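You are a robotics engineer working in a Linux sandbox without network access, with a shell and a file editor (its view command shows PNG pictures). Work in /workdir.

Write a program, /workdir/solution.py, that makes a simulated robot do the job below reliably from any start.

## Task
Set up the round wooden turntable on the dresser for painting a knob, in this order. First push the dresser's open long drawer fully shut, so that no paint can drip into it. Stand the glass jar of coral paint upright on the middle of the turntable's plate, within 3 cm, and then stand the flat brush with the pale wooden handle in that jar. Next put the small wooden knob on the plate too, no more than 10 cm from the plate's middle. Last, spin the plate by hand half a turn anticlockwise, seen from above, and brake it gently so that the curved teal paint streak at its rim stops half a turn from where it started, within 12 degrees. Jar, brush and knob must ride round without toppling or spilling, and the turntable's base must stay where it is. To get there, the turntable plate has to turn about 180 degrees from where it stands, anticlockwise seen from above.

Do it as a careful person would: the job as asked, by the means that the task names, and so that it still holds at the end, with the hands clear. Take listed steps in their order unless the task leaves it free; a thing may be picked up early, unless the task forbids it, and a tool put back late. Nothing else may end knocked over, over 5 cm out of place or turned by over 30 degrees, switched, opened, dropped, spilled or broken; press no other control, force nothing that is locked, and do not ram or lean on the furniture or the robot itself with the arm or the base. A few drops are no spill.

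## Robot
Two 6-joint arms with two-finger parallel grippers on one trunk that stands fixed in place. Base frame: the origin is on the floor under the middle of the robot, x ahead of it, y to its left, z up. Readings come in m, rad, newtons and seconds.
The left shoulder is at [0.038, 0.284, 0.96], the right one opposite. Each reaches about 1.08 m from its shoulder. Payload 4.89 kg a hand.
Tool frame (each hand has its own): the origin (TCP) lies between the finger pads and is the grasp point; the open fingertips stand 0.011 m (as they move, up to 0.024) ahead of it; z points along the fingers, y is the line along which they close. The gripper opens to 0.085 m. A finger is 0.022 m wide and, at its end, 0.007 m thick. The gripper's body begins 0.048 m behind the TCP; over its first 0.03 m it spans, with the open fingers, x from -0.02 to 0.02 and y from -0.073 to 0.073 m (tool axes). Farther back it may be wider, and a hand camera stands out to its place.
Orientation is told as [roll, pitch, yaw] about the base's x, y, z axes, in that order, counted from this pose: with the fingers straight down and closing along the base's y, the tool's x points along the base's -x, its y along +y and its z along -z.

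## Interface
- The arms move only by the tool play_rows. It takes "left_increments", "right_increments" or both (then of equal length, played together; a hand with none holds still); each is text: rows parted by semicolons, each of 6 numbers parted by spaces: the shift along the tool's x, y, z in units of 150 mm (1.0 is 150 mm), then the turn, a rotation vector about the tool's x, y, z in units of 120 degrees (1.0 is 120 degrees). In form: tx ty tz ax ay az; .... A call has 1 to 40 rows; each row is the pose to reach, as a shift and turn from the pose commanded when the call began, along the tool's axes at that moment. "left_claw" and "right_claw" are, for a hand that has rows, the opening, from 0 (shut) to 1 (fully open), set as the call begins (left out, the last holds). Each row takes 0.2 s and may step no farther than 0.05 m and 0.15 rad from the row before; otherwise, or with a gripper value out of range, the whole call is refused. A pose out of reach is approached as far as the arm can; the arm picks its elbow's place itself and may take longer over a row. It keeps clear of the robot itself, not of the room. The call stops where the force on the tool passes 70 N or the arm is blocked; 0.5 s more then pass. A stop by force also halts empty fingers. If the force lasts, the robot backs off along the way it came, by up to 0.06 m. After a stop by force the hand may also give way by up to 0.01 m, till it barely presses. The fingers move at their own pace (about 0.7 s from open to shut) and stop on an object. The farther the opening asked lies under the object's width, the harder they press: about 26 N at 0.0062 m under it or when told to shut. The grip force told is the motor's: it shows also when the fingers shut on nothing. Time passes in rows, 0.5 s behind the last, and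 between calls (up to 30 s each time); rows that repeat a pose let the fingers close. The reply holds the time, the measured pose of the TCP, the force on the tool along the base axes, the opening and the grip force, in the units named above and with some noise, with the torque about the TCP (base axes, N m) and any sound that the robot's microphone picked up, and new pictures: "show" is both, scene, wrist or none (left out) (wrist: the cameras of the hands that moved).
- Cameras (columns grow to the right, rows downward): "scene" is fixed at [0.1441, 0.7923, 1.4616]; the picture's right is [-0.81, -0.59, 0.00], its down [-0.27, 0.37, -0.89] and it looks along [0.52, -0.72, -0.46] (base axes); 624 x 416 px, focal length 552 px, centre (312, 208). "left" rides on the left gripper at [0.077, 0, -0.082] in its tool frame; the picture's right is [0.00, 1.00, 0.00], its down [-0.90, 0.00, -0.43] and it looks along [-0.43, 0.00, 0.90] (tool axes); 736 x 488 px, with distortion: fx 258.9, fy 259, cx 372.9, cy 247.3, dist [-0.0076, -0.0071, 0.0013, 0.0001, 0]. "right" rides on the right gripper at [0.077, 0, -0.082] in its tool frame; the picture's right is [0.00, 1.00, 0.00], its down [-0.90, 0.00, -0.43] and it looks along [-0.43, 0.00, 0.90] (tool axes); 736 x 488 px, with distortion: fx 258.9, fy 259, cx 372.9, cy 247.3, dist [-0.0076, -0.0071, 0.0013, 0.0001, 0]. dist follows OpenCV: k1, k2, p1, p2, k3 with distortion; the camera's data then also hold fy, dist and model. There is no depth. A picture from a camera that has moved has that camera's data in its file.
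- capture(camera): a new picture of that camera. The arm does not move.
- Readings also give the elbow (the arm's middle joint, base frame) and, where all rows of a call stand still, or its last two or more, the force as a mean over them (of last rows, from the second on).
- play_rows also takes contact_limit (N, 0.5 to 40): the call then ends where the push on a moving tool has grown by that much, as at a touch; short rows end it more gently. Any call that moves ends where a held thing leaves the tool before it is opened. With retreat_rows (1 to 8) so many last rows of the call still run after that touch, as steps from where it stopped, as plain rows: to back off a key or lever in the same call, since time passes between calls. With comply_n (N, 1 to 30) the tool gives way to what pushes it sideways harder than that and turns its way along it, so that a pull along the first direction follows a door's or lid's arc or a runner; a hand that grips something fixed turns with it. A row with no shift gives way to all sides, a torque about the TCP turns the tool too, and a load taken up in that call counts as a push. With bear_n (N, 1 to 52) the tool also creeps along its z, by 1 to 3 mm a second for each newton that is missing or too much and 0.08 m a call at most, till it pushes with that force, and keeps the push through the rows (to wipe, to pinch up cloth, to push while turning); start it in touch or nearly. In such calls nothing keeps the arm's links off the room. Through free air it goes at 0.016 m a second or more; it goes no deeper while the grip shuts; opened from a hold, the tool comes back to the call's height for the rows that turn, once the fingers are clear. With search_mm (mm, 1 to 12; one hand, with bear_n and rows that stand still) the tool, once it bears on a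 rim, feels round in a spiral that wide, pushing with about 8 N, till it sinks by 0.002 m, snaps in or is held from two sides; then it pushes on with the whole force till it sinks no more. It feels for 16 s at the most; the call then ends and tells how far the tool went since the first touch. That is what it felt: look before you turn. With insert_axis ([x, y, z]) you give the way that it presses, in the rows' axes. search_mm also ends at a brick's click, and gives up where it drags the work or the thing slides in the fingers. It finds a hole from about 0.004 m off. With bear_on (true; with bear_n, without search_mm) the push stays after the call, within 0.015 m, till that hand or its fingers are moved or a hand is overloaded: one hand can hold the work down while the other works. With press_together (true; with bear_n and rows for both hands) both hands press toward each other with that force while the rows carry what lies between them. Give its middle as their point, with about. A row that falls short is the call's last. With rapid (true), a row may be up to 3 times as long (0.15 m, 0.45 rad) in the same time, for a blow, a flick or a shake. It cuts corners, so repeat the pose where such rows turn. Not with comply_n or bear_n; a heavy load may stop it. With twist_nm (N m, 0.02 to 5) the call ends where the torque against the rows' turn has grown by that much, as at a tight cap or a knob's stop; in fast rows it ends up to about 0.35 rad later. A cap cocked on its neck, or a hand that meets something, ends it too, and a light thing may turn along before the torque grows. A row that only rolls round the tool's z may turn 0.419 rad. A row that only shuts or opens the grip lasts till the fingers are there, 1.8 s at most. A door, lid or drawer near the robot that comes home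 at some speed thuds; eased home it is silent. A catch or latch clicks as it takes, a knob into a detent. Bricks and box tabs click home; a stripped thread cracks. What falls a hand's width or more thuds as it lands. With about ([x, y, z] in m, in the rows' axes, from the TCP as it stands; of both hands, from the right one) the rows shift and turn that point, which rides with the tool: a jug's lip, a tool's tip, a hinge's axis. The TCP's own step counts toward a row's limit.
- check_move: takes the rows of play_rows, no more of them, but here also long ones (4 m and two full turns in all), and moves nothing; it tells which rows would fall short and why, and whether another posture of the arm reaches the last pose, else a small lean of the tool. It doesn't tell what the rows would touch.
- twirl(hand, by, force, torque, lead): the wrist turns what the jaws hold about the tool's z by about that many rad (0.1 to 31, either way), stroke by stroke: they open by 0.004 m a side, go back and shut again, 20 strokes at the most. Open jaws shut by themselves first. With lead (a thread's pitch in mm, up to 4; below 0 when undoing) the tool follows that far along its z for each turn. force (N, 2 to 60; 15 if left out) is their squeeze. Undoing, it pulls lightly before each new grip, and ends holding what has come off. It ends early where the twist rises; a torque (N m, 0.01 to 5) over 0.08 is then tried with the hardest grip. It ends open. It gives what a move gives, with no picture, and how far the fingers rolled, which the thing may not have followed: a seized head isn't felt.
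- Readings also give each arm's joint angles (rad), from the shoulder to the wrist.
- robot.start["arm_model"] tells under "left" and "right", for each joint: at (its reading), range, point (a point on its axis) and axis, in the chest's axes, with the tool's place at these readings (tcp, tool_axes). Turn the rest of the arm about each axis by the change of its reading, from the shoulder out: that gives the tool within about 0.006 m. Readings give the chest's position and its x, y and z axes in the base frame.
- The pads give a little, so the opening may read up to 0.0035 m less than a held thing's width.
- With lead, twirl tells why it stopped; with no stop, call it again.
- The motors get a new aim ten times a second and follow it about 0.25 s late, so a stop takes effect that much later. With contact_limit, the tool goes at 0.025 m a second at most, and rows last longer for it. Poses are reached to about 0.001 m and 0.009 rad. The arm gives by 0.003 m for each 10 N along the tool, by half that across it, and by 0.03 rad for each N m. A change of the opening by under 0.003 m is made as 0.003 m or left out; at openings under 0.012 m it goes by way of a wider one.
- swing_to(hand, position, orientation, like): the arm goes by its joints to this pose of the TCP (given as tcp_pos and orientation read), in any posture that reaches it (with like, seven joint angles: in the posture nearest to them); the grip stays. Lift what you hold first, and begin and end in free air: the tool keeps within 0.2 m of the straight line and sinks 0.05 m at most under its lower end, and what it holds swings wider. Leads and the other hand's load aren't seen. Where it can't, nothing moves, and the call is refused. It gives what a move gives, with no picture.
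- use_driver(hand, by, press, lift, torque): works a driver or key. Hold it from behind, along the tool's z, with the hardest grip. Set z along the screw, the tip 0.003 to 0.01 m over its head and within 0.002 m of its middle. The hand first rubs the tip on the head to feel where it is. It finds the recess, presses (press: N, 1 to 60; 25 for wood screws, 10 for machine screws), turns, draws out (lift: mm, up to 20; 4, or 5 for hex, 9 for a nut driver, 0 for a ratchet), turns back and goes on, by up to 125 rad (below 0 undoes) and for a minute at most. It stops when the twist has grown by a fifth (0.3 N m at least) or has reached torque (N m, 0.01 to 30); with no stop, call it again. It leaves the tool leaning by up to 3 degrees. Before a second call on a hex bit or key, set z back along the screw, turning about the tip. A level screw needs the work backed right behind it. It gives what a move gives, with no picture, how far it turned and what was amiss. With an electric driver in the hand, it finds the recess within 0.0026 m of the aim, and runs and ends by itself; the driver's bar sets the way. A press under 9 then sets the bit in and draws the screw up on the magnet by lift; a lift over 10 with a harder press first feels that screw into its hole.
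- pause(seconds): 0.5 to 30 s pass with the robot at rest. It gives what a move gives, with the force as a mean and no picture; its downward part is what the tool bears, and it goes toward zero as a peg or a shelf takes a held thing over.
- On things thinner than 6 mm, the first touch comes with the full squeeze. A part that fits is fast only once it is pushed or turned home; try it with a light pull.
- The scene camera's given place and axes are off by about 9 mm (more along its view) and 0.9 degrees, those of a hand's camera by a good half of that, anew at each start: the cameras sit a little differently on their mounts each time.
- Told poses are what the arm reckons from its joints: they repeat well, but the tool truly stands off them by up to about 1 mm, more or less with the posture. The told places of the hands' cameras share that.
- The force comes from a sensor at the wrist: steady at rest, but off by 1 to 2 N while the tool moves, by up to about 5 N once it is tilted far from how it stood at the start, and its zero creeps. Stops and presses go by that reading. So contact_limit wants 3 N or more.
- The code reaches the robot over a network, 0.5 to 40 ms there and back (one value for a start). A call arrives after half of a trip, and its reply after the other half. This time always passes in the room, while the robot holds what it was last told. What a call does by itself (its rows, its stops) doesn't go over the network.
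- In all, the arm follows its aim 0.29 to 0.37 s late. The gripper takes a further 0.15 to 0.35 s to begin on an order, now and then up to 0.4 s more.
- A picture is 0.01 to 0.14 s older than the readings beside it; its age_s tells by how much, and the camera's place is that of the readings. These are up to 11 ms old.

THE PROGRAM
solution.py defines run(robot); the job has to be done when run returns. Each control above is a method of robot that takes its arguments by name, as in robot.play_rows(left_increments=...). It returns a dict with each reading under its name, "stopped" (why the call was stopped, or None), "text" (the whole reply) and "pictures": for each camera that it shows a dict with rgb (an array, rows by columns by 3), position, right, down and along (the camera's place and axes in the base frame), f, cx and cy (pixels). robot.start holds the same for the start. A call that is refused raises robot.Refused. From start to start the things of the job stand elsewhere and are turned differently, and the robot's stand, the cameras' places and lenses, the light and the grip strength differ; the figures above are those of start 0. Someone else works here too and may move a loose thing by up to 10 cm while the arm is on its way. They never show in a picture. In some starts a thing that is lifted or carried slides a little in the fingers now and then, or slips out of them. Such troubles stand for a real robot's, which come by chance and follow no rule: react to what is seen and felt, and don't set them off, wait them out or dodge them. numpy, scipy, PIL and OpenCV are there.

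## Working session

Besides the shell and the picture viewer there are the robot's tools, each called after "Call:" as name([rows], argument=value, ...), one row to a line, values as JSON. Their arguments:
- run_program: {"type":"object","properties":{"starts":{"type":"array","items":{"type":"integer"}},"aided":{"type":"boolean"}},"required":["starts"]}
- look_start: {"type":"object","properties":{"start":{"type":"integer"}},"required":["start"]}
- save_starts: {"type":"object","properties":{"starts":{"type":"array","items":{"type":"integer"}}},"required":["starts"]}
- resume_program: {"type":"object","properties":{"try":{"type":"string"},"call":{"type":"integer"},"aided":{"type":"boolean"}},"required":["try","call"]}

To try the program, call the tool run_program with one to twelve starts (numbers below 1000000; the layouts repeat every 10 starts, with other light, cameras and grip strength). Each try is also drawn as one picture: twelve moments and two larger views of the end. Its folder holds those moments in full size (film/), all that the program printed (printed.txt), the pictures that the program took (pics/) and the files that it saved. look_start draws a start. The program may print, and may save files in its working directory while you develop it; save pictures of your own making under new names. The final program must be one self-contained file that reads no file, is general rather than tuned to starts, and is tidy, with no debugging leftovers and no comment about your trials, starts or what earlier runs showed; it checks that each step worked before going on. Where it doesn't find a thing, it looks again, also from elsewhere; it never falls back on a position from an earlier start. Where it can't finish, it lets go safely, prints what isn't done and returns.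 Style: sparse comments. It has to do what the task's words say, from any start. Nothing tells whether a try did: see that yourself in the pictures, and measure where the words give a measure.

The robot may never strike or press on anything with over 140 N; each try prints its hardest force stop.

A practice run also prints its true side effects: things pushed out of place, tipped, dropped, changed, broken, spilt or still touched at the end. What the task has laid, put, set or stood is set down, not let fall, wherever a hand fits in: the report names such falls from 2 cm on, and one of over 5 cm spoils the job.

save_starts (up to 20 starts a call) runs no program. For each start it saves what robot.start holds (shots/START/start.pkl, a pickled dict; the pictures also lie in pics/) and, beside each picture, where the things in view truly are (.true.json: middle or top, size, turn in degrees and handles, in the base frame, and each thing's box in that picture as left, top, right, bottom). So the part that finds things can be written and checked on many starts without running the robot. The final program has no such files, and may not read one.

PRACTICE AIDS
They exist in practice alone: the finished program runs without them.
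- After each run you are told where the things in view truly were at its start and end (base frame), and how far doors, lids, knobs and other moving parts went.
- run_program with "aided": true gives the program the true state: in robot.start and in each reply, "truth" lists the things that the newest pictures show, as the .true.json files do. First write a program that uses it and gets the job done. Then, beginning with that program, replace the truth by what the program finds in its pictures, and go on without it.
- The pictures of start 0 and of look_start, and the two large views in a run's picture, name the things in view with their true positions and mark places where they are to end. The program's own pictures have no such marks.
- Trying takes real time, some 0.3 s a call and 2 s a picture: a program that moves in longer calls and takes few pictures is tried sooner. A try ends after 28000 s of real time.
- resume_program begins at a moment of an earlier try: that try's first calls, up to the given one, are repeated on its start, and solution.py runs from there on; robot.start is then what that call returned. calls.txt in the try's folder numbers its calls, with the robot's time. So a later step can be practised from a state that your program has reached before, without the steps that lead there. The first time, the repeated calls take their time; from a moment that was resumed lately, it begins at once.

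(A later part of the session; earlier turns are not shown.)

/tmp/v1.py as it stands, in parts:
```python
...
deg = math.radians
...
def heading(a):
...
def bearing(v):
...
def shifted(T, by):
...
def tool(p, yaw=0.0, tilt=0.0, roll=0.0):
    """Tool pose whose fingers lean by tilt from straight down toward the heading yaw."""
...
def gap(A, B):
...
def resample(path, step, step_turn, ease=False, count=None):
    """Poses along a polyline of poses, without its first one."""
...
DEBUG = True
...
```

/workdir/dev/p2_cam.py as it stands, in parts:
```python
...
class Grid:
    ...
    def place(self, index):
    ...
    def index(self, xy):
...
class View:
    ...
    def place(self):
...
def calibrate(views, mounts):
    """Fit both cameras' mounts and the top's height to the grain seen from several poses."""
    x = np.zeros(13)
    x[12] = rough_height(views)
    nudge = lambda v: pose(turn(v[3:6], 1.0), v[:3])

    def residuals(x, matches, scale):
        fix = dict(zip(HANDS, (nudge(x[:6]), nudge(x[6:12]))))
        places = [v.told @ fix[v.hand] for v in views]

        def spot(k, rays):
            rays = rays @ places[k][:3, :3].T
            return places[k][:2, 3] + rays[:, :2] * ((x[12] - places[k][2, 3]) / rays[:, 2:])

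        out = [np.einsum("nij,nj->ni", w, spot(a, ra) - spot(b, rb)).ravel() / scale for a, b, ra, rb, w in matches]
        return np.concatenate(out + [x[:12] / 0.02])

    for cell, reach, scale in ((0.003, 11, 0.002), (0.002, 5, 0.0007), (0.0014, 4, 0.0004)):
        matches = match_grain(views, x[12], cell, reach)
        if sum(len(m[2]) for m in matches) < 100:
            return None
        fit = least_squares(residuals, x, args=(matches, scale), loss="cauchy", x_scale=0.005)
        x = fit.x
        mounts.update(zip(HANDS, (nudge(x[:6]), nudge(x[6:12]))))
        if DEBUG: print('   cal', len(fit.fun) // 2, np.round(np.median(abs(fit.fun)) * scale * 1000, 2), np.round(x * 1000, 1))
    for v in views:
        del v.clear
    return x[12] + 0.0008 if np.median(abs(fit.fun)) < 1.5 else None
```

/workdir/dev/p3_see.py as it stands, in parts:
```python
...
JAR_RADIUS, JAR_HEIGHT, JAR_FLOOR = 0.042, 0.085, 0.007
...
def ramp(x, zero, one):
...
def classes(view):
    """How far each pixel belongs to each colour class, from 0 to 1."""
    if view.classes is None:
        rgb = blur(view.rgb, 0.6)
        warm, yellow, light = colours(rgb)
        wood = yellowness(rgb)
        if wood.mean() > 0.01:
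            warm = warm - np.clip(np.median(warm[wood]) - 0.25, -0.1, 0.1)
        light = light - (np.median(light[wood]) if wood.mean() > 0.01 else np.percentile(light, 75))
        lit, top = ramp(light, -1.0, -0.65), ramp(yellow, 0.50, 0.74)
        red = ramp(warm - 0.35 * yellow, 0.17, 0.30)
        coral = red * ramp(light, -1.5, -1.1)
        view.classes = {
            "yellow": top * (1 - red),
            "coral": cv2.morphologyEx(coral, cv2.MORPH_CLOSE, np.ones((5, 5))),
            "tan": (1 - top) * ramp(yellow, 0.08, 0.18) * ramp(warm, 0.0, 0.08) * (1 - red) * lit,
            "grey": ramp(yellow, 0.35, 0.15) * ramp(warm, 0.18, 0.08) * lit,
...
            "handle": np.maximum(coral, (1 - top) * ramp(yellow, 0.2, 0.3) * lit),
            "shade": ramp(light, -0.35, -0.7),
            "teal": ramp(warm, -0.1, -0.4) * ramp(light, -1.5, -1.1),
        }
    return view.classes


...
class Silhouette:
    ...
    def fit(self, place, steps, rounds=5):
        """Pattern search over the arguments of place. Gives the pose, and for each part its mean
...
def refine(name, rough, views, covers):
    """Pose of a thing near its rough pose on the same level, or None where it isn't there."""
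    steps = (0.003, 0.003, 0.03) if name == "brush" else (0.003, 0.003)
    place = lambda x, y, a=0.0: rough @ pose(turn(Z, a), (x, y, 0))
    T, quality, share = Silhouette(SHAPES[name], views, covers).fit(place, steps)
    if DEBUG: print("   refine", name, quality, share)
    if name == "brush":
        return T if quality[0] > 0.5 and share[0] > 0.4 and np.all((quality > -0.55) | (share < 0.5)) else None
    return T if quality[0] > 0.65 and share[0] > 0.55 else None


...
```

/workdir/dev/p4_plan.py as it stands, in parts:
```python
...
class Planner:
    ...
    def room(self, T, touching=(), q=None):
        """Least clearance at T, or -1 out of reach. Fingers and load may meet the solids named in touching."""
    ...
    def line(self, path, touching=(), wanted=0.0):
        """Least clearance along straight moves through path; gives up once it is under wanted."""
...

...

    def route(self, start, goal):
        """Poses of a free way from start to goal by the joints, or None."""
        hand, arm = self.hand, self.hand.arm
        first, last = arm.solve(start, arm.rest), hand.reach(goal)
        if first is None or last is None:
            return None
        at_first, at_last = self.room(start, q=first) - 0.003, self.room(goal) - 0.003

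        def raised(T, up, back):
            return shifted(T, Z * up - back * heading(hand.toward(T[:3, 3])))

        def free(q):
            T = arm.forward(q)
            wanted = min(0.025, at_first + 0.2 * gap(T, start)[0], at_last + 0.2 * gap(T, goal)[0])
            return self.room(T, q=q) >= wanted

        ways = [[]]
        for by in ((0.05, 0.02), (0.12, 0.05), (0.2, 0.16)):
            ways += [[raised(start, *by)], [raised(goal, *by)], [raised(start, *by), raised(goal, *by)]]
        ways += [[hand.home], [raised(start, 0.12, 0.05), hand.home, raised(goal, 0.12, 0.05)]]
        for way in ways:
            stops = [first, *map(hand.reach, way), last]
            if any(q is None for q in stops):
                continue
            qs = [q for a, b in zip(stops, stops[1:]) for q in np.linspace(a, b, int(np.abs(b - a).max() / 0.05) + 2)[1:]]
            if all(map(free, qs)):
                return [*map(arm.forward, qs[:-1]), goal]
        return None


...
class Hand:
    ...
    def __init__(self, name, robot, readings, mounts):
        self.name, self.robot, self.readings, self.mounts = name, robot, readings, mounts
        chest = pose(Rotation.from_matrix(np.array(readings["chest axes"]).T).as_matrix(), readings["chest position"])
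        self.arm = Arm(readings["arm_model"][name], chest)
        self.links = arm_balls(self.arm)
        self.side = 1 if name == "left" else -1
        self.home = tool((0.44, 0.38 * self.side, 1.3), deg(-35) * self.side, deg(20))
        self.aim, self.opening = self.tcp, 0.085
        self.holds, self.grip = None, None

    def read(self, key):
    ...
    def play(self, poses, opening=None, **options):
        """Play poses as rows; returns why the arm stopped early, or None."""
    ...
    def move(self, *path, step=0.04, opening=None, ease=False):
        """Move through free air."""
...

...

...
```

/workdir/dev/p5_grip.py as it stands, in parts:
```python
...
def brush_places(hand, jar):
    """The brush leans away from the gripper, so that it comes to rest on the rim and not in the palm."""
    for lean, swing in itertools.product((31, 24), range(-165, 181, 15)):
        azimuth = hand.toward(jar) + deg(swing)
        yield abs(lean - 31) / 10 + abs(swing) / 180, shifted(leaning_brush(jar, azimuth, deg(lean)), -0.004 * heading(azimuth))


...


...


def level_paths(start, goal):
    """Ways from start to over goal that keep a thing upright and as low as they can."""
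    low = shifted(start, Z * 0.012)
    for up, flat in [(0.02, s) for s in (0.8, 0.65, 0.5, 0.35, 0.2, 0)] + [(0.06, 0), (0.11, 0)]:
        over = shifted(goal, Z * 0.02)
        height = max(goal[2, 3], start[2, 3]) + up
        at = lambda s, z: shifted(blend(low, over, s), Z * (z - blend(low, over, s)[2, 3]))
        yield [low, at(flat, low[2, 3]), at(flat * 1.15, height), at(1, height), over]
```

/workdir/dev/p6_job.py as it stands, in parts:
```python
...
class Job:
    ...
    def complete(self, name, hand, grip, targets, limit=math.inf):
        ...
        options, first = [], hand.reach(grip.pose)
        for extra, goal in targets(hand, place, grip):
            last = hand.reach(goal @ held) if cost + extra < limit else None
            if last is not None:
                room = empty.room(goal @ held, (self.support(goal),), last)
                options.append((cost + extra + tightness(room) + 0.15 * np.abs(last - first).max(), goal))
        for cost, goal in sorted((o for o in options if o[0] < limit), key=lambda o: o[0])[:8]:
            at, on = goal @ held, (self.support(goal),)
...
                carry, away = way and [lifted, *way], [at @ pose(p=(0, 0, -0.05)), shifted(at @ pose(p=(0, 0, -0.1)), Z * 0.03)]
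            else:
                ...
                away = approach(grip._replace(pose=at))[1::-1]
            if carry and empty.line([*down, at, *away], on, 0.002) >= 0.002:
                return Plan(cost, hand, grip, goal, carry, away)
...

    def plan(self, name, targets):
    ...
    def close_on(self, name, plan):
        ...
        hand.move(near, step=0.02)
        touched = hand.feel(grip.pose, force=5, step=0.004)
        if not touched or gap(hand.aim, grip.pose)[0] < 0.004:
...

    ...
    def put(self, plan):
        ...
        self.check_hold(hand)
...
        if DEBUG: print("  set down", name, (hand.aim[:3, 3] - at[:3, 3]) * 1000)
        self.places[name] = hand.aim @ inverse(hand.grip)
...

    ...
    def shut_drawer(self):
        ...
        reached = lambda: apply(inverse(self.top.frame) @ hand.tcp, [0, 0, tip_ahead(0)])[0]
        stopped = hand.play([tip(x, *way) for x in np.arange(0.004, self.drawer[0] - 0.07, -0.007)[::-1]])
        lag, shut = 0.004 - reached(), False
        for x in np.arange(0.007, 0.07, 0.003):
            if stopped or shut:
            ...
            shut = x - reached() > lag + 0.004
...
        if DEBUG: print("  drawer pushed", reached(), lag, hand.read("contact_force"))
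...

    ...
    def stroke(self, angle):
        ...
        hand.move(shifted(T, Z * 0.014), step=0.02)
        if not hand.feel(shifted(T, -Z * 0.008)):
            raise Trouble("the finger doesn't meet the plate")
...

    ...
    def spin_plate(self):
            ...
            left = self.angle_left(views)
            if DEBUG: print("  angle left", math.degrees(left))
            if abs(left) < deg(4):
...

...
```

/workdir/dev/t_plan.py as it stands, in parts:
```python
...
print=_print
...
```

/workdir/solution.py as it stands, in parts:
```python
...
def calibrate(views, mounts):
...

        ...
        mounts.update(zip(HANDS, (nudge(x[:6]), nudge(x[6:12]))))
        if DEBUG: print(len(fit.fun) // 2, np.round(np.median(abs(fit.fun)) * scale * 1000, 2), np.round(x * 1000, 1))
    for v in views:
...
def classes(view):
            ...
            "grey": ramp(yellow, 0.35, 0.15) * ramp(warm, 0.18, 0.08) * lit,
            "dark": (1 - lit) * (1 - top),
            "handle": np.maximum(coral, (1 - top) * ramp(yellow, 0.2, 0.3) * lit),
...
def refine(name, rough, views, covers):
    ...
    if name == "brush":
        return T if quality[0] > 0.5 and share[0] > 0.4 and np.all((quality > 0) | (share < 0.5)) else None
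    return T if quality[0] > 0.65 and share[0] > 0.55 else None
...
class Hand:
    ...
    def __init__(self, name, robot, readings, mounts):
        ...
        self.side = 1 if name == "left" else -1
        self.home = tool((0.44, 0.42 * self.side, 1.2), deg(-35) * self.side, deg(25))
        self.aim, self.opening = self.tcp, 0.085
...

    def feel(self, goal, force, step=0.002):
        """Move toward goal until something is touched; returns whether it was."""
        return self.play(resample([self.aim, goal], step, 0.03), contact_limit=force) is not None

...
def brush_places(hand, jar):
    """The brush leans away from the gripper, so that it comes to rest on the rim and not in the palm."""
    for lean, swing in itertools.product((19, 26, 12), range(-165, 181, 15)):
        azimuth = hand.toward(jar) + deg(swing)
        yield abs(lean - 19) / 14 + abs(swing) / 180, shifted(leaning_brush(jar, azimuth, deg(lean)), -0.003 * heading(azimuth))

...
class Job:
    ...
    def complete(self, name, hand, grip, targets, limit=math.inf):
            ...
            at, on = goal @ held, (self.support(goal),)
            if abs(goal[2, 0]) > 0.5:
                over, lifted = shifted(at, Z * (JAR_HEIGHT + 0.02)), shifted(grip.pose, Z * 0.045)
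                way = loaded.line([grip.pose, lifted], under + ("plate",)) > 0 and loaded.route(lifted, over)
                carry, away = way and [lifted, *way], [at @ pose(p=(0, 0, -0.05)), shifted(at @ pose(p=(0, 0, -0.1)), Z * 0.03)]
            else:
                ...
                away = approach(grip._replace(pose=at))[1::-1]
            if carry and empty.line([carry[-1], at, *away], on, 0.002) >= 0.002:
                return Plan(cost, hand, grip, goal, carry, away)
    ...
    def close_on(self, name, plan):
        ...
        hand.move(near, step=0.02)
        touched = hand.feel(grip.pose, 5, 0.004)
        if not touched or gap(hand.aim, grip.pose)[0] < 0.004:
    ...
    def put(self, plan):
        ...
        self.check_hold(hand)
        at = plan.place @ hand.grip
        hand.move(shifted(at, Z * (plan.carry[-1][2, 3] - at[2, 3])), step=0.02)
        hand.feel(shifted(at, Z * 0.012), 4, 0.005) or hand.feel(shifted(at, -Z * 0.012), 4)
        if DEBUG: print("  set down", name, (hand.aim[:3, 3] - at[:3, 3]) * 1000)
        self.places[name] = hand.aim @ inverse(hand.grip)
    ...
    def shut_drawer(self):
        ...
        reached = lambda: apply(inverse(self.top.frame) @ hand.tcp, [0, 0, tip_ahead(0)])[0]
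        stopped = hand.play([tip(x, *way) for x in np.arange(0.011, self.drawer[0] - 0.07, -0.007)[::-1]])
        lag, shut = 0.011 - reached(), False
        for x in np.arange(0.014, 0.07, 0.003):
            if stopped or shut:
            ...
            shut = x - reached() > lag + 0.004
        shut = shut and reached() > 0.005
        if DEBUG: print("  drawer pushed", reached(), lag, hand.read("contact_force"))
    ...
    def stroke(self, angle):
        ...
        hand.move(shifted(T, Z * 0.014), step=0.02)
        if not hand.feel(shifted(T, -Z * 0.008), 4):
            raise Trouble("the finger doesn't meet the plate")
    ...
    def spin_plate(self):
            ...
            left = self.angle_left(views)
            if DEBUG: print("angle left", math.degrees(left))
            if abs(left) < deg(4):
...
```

View /workdir/runs/008_start3/film.png

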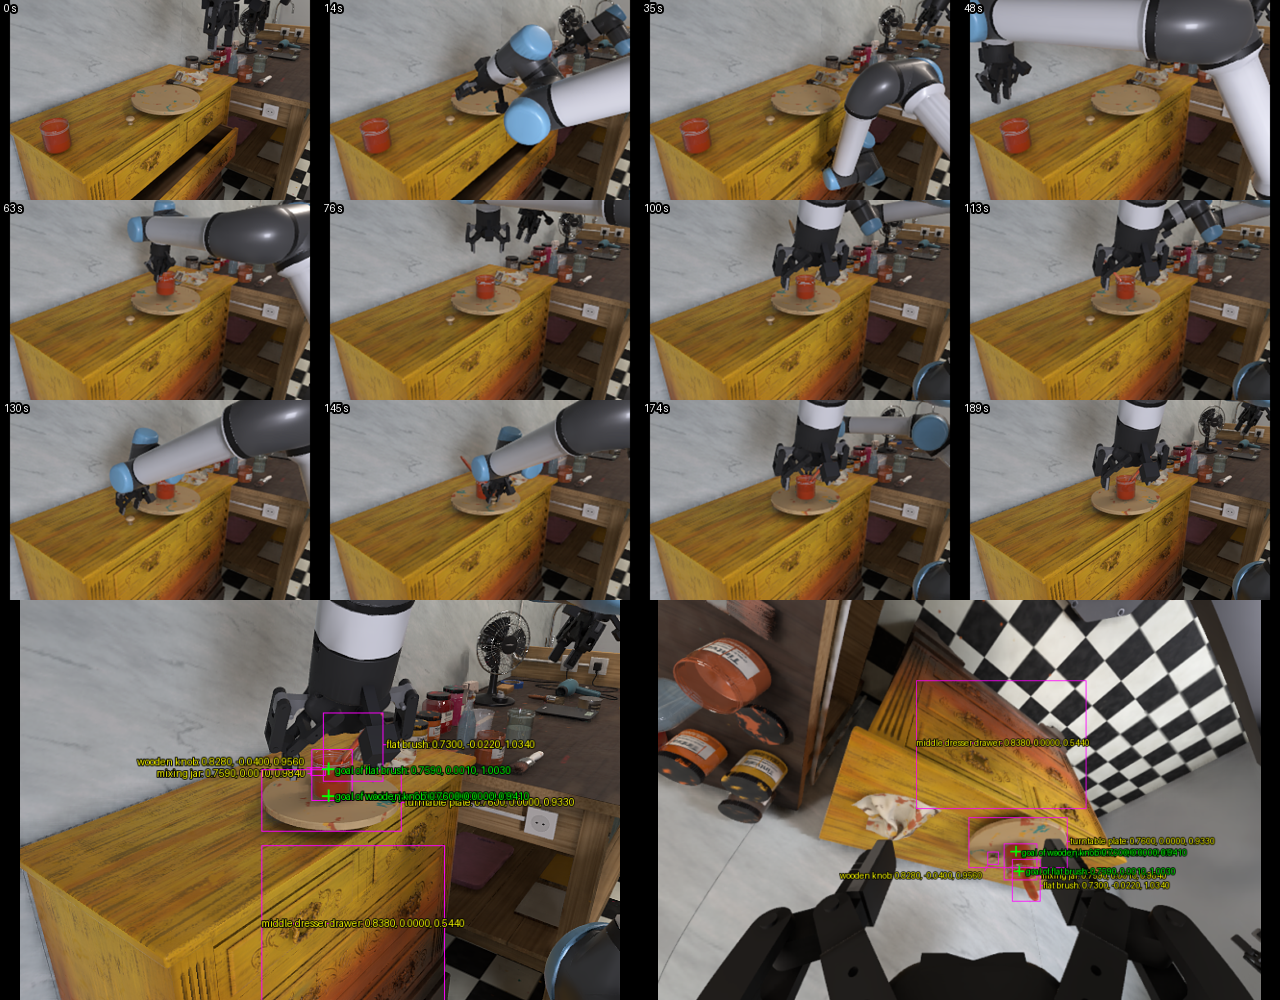

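```bash
cd /workdir/dev; python3 - <<'E'
s=open('p3_see.py').read()
s=s.replace("np.all((quality > 0) | (share < 0.5))","np.all((quality > -0.55) | (share < 0.5))")
s=s.replace('''"dark": (1 - lit) * (1 - top),''','''"dark": ramp(light, -0.45, -0.8) * (1 - top),''')
open('p3_see.py','w').write(s)

s=open('p4_plan.py').read()
s=s.replace("tool((0.44, 0.42 * self.side, 1.2), deg(-35) * self.side, deg(25))","tool((0.44, 0.38 * self.side, 1.3), deg(-35) * self.side, deg(20))")
a=s.index("    def clears("); b=s.index("    def route(")
s=s[:a]+'''    def clears(self, path, under, growth=0.1):
        """Whether a load that is lifted off the solids named in under gets along path with a growing margin."""
        first = self.room(path[0], under) - 0.003
        return self.line(path, under, -0.02) > -0.02 and all(
            self.room(T, under) >= min(0.015, first + growth * gap(path[0], T)[0]) for T in resample(path, 0.012, 0.1))

'''+s[b:]
s=s.replace('''    def feel(self, goal, force, step=0.002):
        """Move toward goal until something is touched; returns whether it was."""
        return self.play(resample([self.aim, goal], step, 0.03), contact_limit=force) is not None''','''    def feel(self, *path, force=4, step=0.002):
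        """Move along path until something is touched; returns whether it was."""
        return self.play(resample([self.aim, *path], step, 0.03), contact_limit=force) is not None''')
open('p4_plan.py','w').write(s)

s=open('p5_grip.py').read()
s=s.replace("itertools.product((19, 26, 12), range","itertools.product((31, 24), range").replace("abs(lean - 19) / 14","abs(lean - 31) / 10").replace("-0.003 * heading(azimuth)","-0.004 * heading(azimuth)")
s=s.replace('''def level_paths''','''def is_standing_brush(place):
    return place[2, 0] < -0.5


def descent(place):
    """Poses by which a thing comes down to just over its place; the brush enters the jar in the middle."""
    if not is_standing_brush(place):
        return [shifted(place, Z * 0.02), shifted(place, Z * 0.012)]
    inward = -0.018 * heading(bearing(place[:3, 0]))
    return [shifted(place, inward + Z * (JAR_HEIGHT + 0.02)), shifted(place, inward + Z * 0.053), shifted(place, Z * 0.012)]


def level_paths''')
open('p5_grip.py','w').write(s)

s=open('p6_job.py').read()
s=s.replace('''            if abs(goal[2, 0]) > 0.5:
                over, lifted = shifted(at, Z * (JAR_HEIGHT + 0.02)), shifted(grip.pose, Z * 0.045)
                way = loaded.line([grip.pose, lifted], under + ("plate",)) > 0 and loaded.route(lifted, over)
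''','''            down = [T @ held for T in descent(goal)]
            if is_standing_brush(goal):
                lifted = shifted(grip.pose, Z * 0.045)
                way = loaded.clears([grip.pose, lifted], under, 0) and loaded.route(lifted, down[0])
''')
s=s.replace("empty.line([carry[-1], at, *away], on, 0.002)","empty.line([*down, at, *away], on, 0.002)")
s=s.replace("hand.feel(grip.pose, 5, 0.004)","hand.feel(grip.pose, force=5, step=0.004)")
s=s.replace('''        at = plan.place @ hand.grip
        hand.move(shifted(at, Z * (plan.carry[-1][2, 3] - at[2, 3])), step=0.02)
        hand.feel(shifted(at, Z * 0.012), 4, 0.005) or hand.feel(shifted(at, -Z * 0.012), 4)
''','''        at, (over, *down) = plan.place @ hand.grip, [T @ hand.grip for T in descent(plan.place)]
        hand.move(over, step=0.02)
        hand.feel(*down, step=0.005) or hand.feel(shifted(at, -Z * 0.012))
''')
s=s.replace("hand.feel(shifted(T, -Z * 0.008), 4)","hand.feel(shifted(T, -Z * 0.008))")
s=s.replace("shut = shut and reached() > 0.005","shut = shut and reached() > -0.003")
s=s.replace("np.arange(0.011, self.drawer[0] - 0.07, -0.007)","np.arange(0.004, self.drawer[0] - 0.07, -0.007)").replace("lag, shut = 0.011 - reached()","lag, shut = 0.004 - reached()").replace("np.arange(0.014, 0.07, 0.003)","np.arange(0.007, 0.07, 0.003)")
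open('p6_job.py','w').write(s)
s=open('p2_cam.py').read()
s=s.replace("if DEBUG: print(len(fit.fun)","if DEBUG: print('   cal', len(fit.fun)")
open('p2_cam.py','w').write(s)
s=open('p6_job.py').read()
s=s.replace('print("angle left"','print("  angle left"')
open('p6_job.py','w').write(s)
E
python3 t_plan.py | grep -v "^      " | cut -c1-150; python3 build.py
```

```text
0
  PLAN jar left cost 1.24 grip 1.00 tilt 30 yaw 3 open 0.03 held [-0.007  0.038  0.078] -> tilt 30 yaw -23 [0.71  0.    0.941] 5
  PLAN brush right cost 0.94 grip 0.60 tilt 30 yaw -37 open 0.047 held [-0.053  0.     0.02 ] -> tilt 29 yaw 23 [0.739 0.012 1.042] 50
  PLAN knob left cost 0.37 grip 0.00 tilt 20 yaw 13 open 0.06 held [-0.003 -0.001  0.028] -> tilt 20 yaw -23 [0.644 0.042 0.941] 5
1
  PLAN jar left cost 0.74 grip 0.65 tilt 10 yaw -22 open 0.03 held [-0.016 -0.035  0.078] -> tilt 10 yaw -26 [ 0.71  -0.05   0.941] 5
  PLAN brush left cost 4.38 grip 2.50 tilt 32 yaw -91 open 0.036000000000000004 held [-0.083  0.003  0.023] -> tilt 30 yaw -5 [ 0.738 -0.064  1.042] 6
  PLAN knob left cost 0.27 grip 0.00 tilt 20 yaw -11 open 0.06 held [-0.003  0.     0.028] -> tilt 20 yaw -26 [ 0.647 -0.004  0.941] 5
2
  PLAN jar left cost 0.57 grip 0.33 tilt 10 yaw 13 open 0.03 held [-0.01   0.037  0.078] -> tilt 10 yaw -21 [0.76  0.    0.941] 5
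  PLAN brush None
  PLAN brush right cost 1.42 grip 1.10 tilt 15 yaw -16 open 0.057999999999999996 held [ 0.036 -0.     0.019] -> tilt 15 yaw 14 [ 0.883 -0.193  0.913] 
  PLAN brush right cost 0.87 grip 0.10 tilt 15 yaw 14 open 0.047 held [-0.049  0.     0.02 ] -> tilt 44 yaw 6 [0.791 0.003 1.042] 61
  PLAN knob left cost 0.28 grip 0.00 tilt 20 yaw 2 open 0.06 held [-0.003 -0.     0.028] -> tilt 20 yaw -21 [0.693 0.04  0.941] 5
3
  PLAN jar left cost 0.58 grip 0.33 tilt 10 yaw 14 open 0.03 held [-0.011  0.036  0.078] -> tilt 10 yaw -21 [0.76  0.    0.941] 5
  PLAN brush right cost 0.61 grip 0.10 tilt 15 yaw 0 open 0.047 held [-0.049  0.     0.02 ] -> tilt 44 yaw 36 [0.785 0.018 1.042] 60
  PLAN knob left cost 0.31 grip 0.00 tilt 20 yaw -6 open 0.06 held [-0.003  0.     0.028] -> tilt 20 yaw -21 [0.693 0.04  0.941] 5
4
  PLAN jar left cost 0.51 grip 0.33 tilt 10 yaw 4 open 0.03 held [-0.004  0.038  0.078] -> tilt 10 yaw -20 [0.71  0.05  0.941] 5
  PLAN brush left cost 1.47 grip 0.70 tilt 15 yaw 0 open 0.046 held [-0.079  0.     0.02 ] -> tilt 44 yaw -35 [0.736 0.032 1.042] 52
  PLAN knob left cost 0.37 grip 0.00 tilt 20 yaw 17 open 0.06 held [-0.003 -0.001  0.028] -> tilt 20 yaw -20 [0.642 0.089 0.941] 5
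5
  PLAN jar left cost 1.24 grip 1.00 tilt 30 yaw 6 open 0.03 held [-0.009  0.037  0.078] -> tilt 30 yaw -21 [0.76  0.    0.941] 5
  PLAN brush None
  PLAN brush right cost 2.18 grip 1.04 tilt 42 yaw -17 open 0.047 held [-0.034  0.     0.019] -> tilt 42 yaw -77 [ 0.703 -0.283  0.913] 5
  PLAN brush right cost 0.32 grip 0.10 tilt 15 yaw 103 open 0.047 held [-0.049  0.     0.02 ] -> tilt 44 yaw 6 [0.791 0.003 1.042] 24
  PLAN knob left cost 0.25 grip 0.00 tilt 20 yaw -2 open 0.06 held [-0.003  0.     0.028] -> tilt 20 yaw -21 [0.693 0.04  0.941] 5
6
  PLAN jar left cost 0.57 grip 0.33 tilt 10 yaw 9 open 0.03 held [-0.007  0.037  0.078] -> tilt 10 yaw -25 [0.66  0.    0.941] 5
  PLAN brush left cost 3.54 grip 1.50 tilt 30 yaw -99 open 0.036000000000000004 held [-0.083  0.     0.02 ] -> tilt 29 yaw -10 [ 0.691 -0.005  1.042] 
  PLAN knob left cost 0.30 grip 0.00 tilt 20 yaw 2 open 0.06 held [-0.003 -0.     0.028] -> tilt 20 yaw -25 [0.596 0.045 0.941] 5
7
  PLAN jar left cost 0.91 grip 0.67 tilt 20 yaw 5 open 0.03 held [-0.007  0.038  0.078] -> tilt 20 yaw -25 [0.66  0.    0.941] 5
  PLAN brush None
  PLAN brush right cost 0.23 grip 0.10 tilt 15 yaw 94 open 0.047 held [-0.049  0.     0.02 ] -> tilt 15 yaw 94 [ 0.873 -0.148  0.913] 5
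  PLAN brush right cost 0.38 grip 0.10 tilt 15 yaw 94 open 0.047 held [-0.049  0.     0.02 ] -> tilt 44 yaw 10 [0.691 0.005 1.042] 38
  PLAN knob left cost 0.36 grip 0.00 tilt 20 yaw 11 open 0.06 held [-0.003 -0.001  0.028] -> tilt 20 yaw -25 [0.596 0.045 0.941] 5
8
  PLAN jar left cost 0.57 grip 0.33 tilt 10 yaw 8 open 0.03 held [-0.007  0.037  0.078] -> tilt 10 yaw -25 [0.66  0.    0.941] 5
  PLAN brush left cost 4.44 grip 1.80 tilt 19 yaw -44 open 0.045 held [-0.016 -0.003  0.022] -> tilt 75 yaw -7 [0.691 0.003 1.042] 33
  PLAN knob left cost 0.37 grip 0.00 tilt 20 yaw 11 open 0.06 held [-0.003 -0.001  0.028] -> tilt 20 yaw -25 [0.596 0.045 0.941] 5
9
  PLAN jar left cost 0.47 grip 0.33 tilt 10 yaw -4 open 0.03 held [0.001 0.038 0.078] -> tilt 10 yaw -23 [0.71  0.    0.941] 5
  PLAN brush left cost 0.81 grip 0.10 tilt 15 yaw -9 open 0.047 held [-0.049 -0.     0.02 ] -> tilt 44 yaw -38 [ 0.735 -0.019  1.042] 53
  PLAN knob left cost 0.38 grip 0.00 tilt 20 yaw 14 open 0.06 held [-0.003 -0.001  0.028] -> tilt 20 yaw -23 [0.644 0.042 0.941] 5
1576 lines
```

```bash
cd /workdir; ls dev; wc -l dev/p*.py dev/x_debug.py
```

```text
build.py
e1.py
e2.py
e3.py
mont.py
p1_base.py
p2_cam.py
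p3_see.py
p4_plan.py
p5_grip.py
p6_job.py
t1.py
t5.py
t_cal.py
t_col.py
t_common.py
t_kin.py
t_o.py
t_plan.py
t_see.py
x_debug.py
x_hand.py
  171 dev/p1_base.py
  210 dev/p2_cam.py
  332 dev/p3_see.py
  242 dev/p4_plan.py
  101 dev/p5_grip.py
  472 dev/p6_job.py
   48 dev/x_debug.py
 1576 total
```

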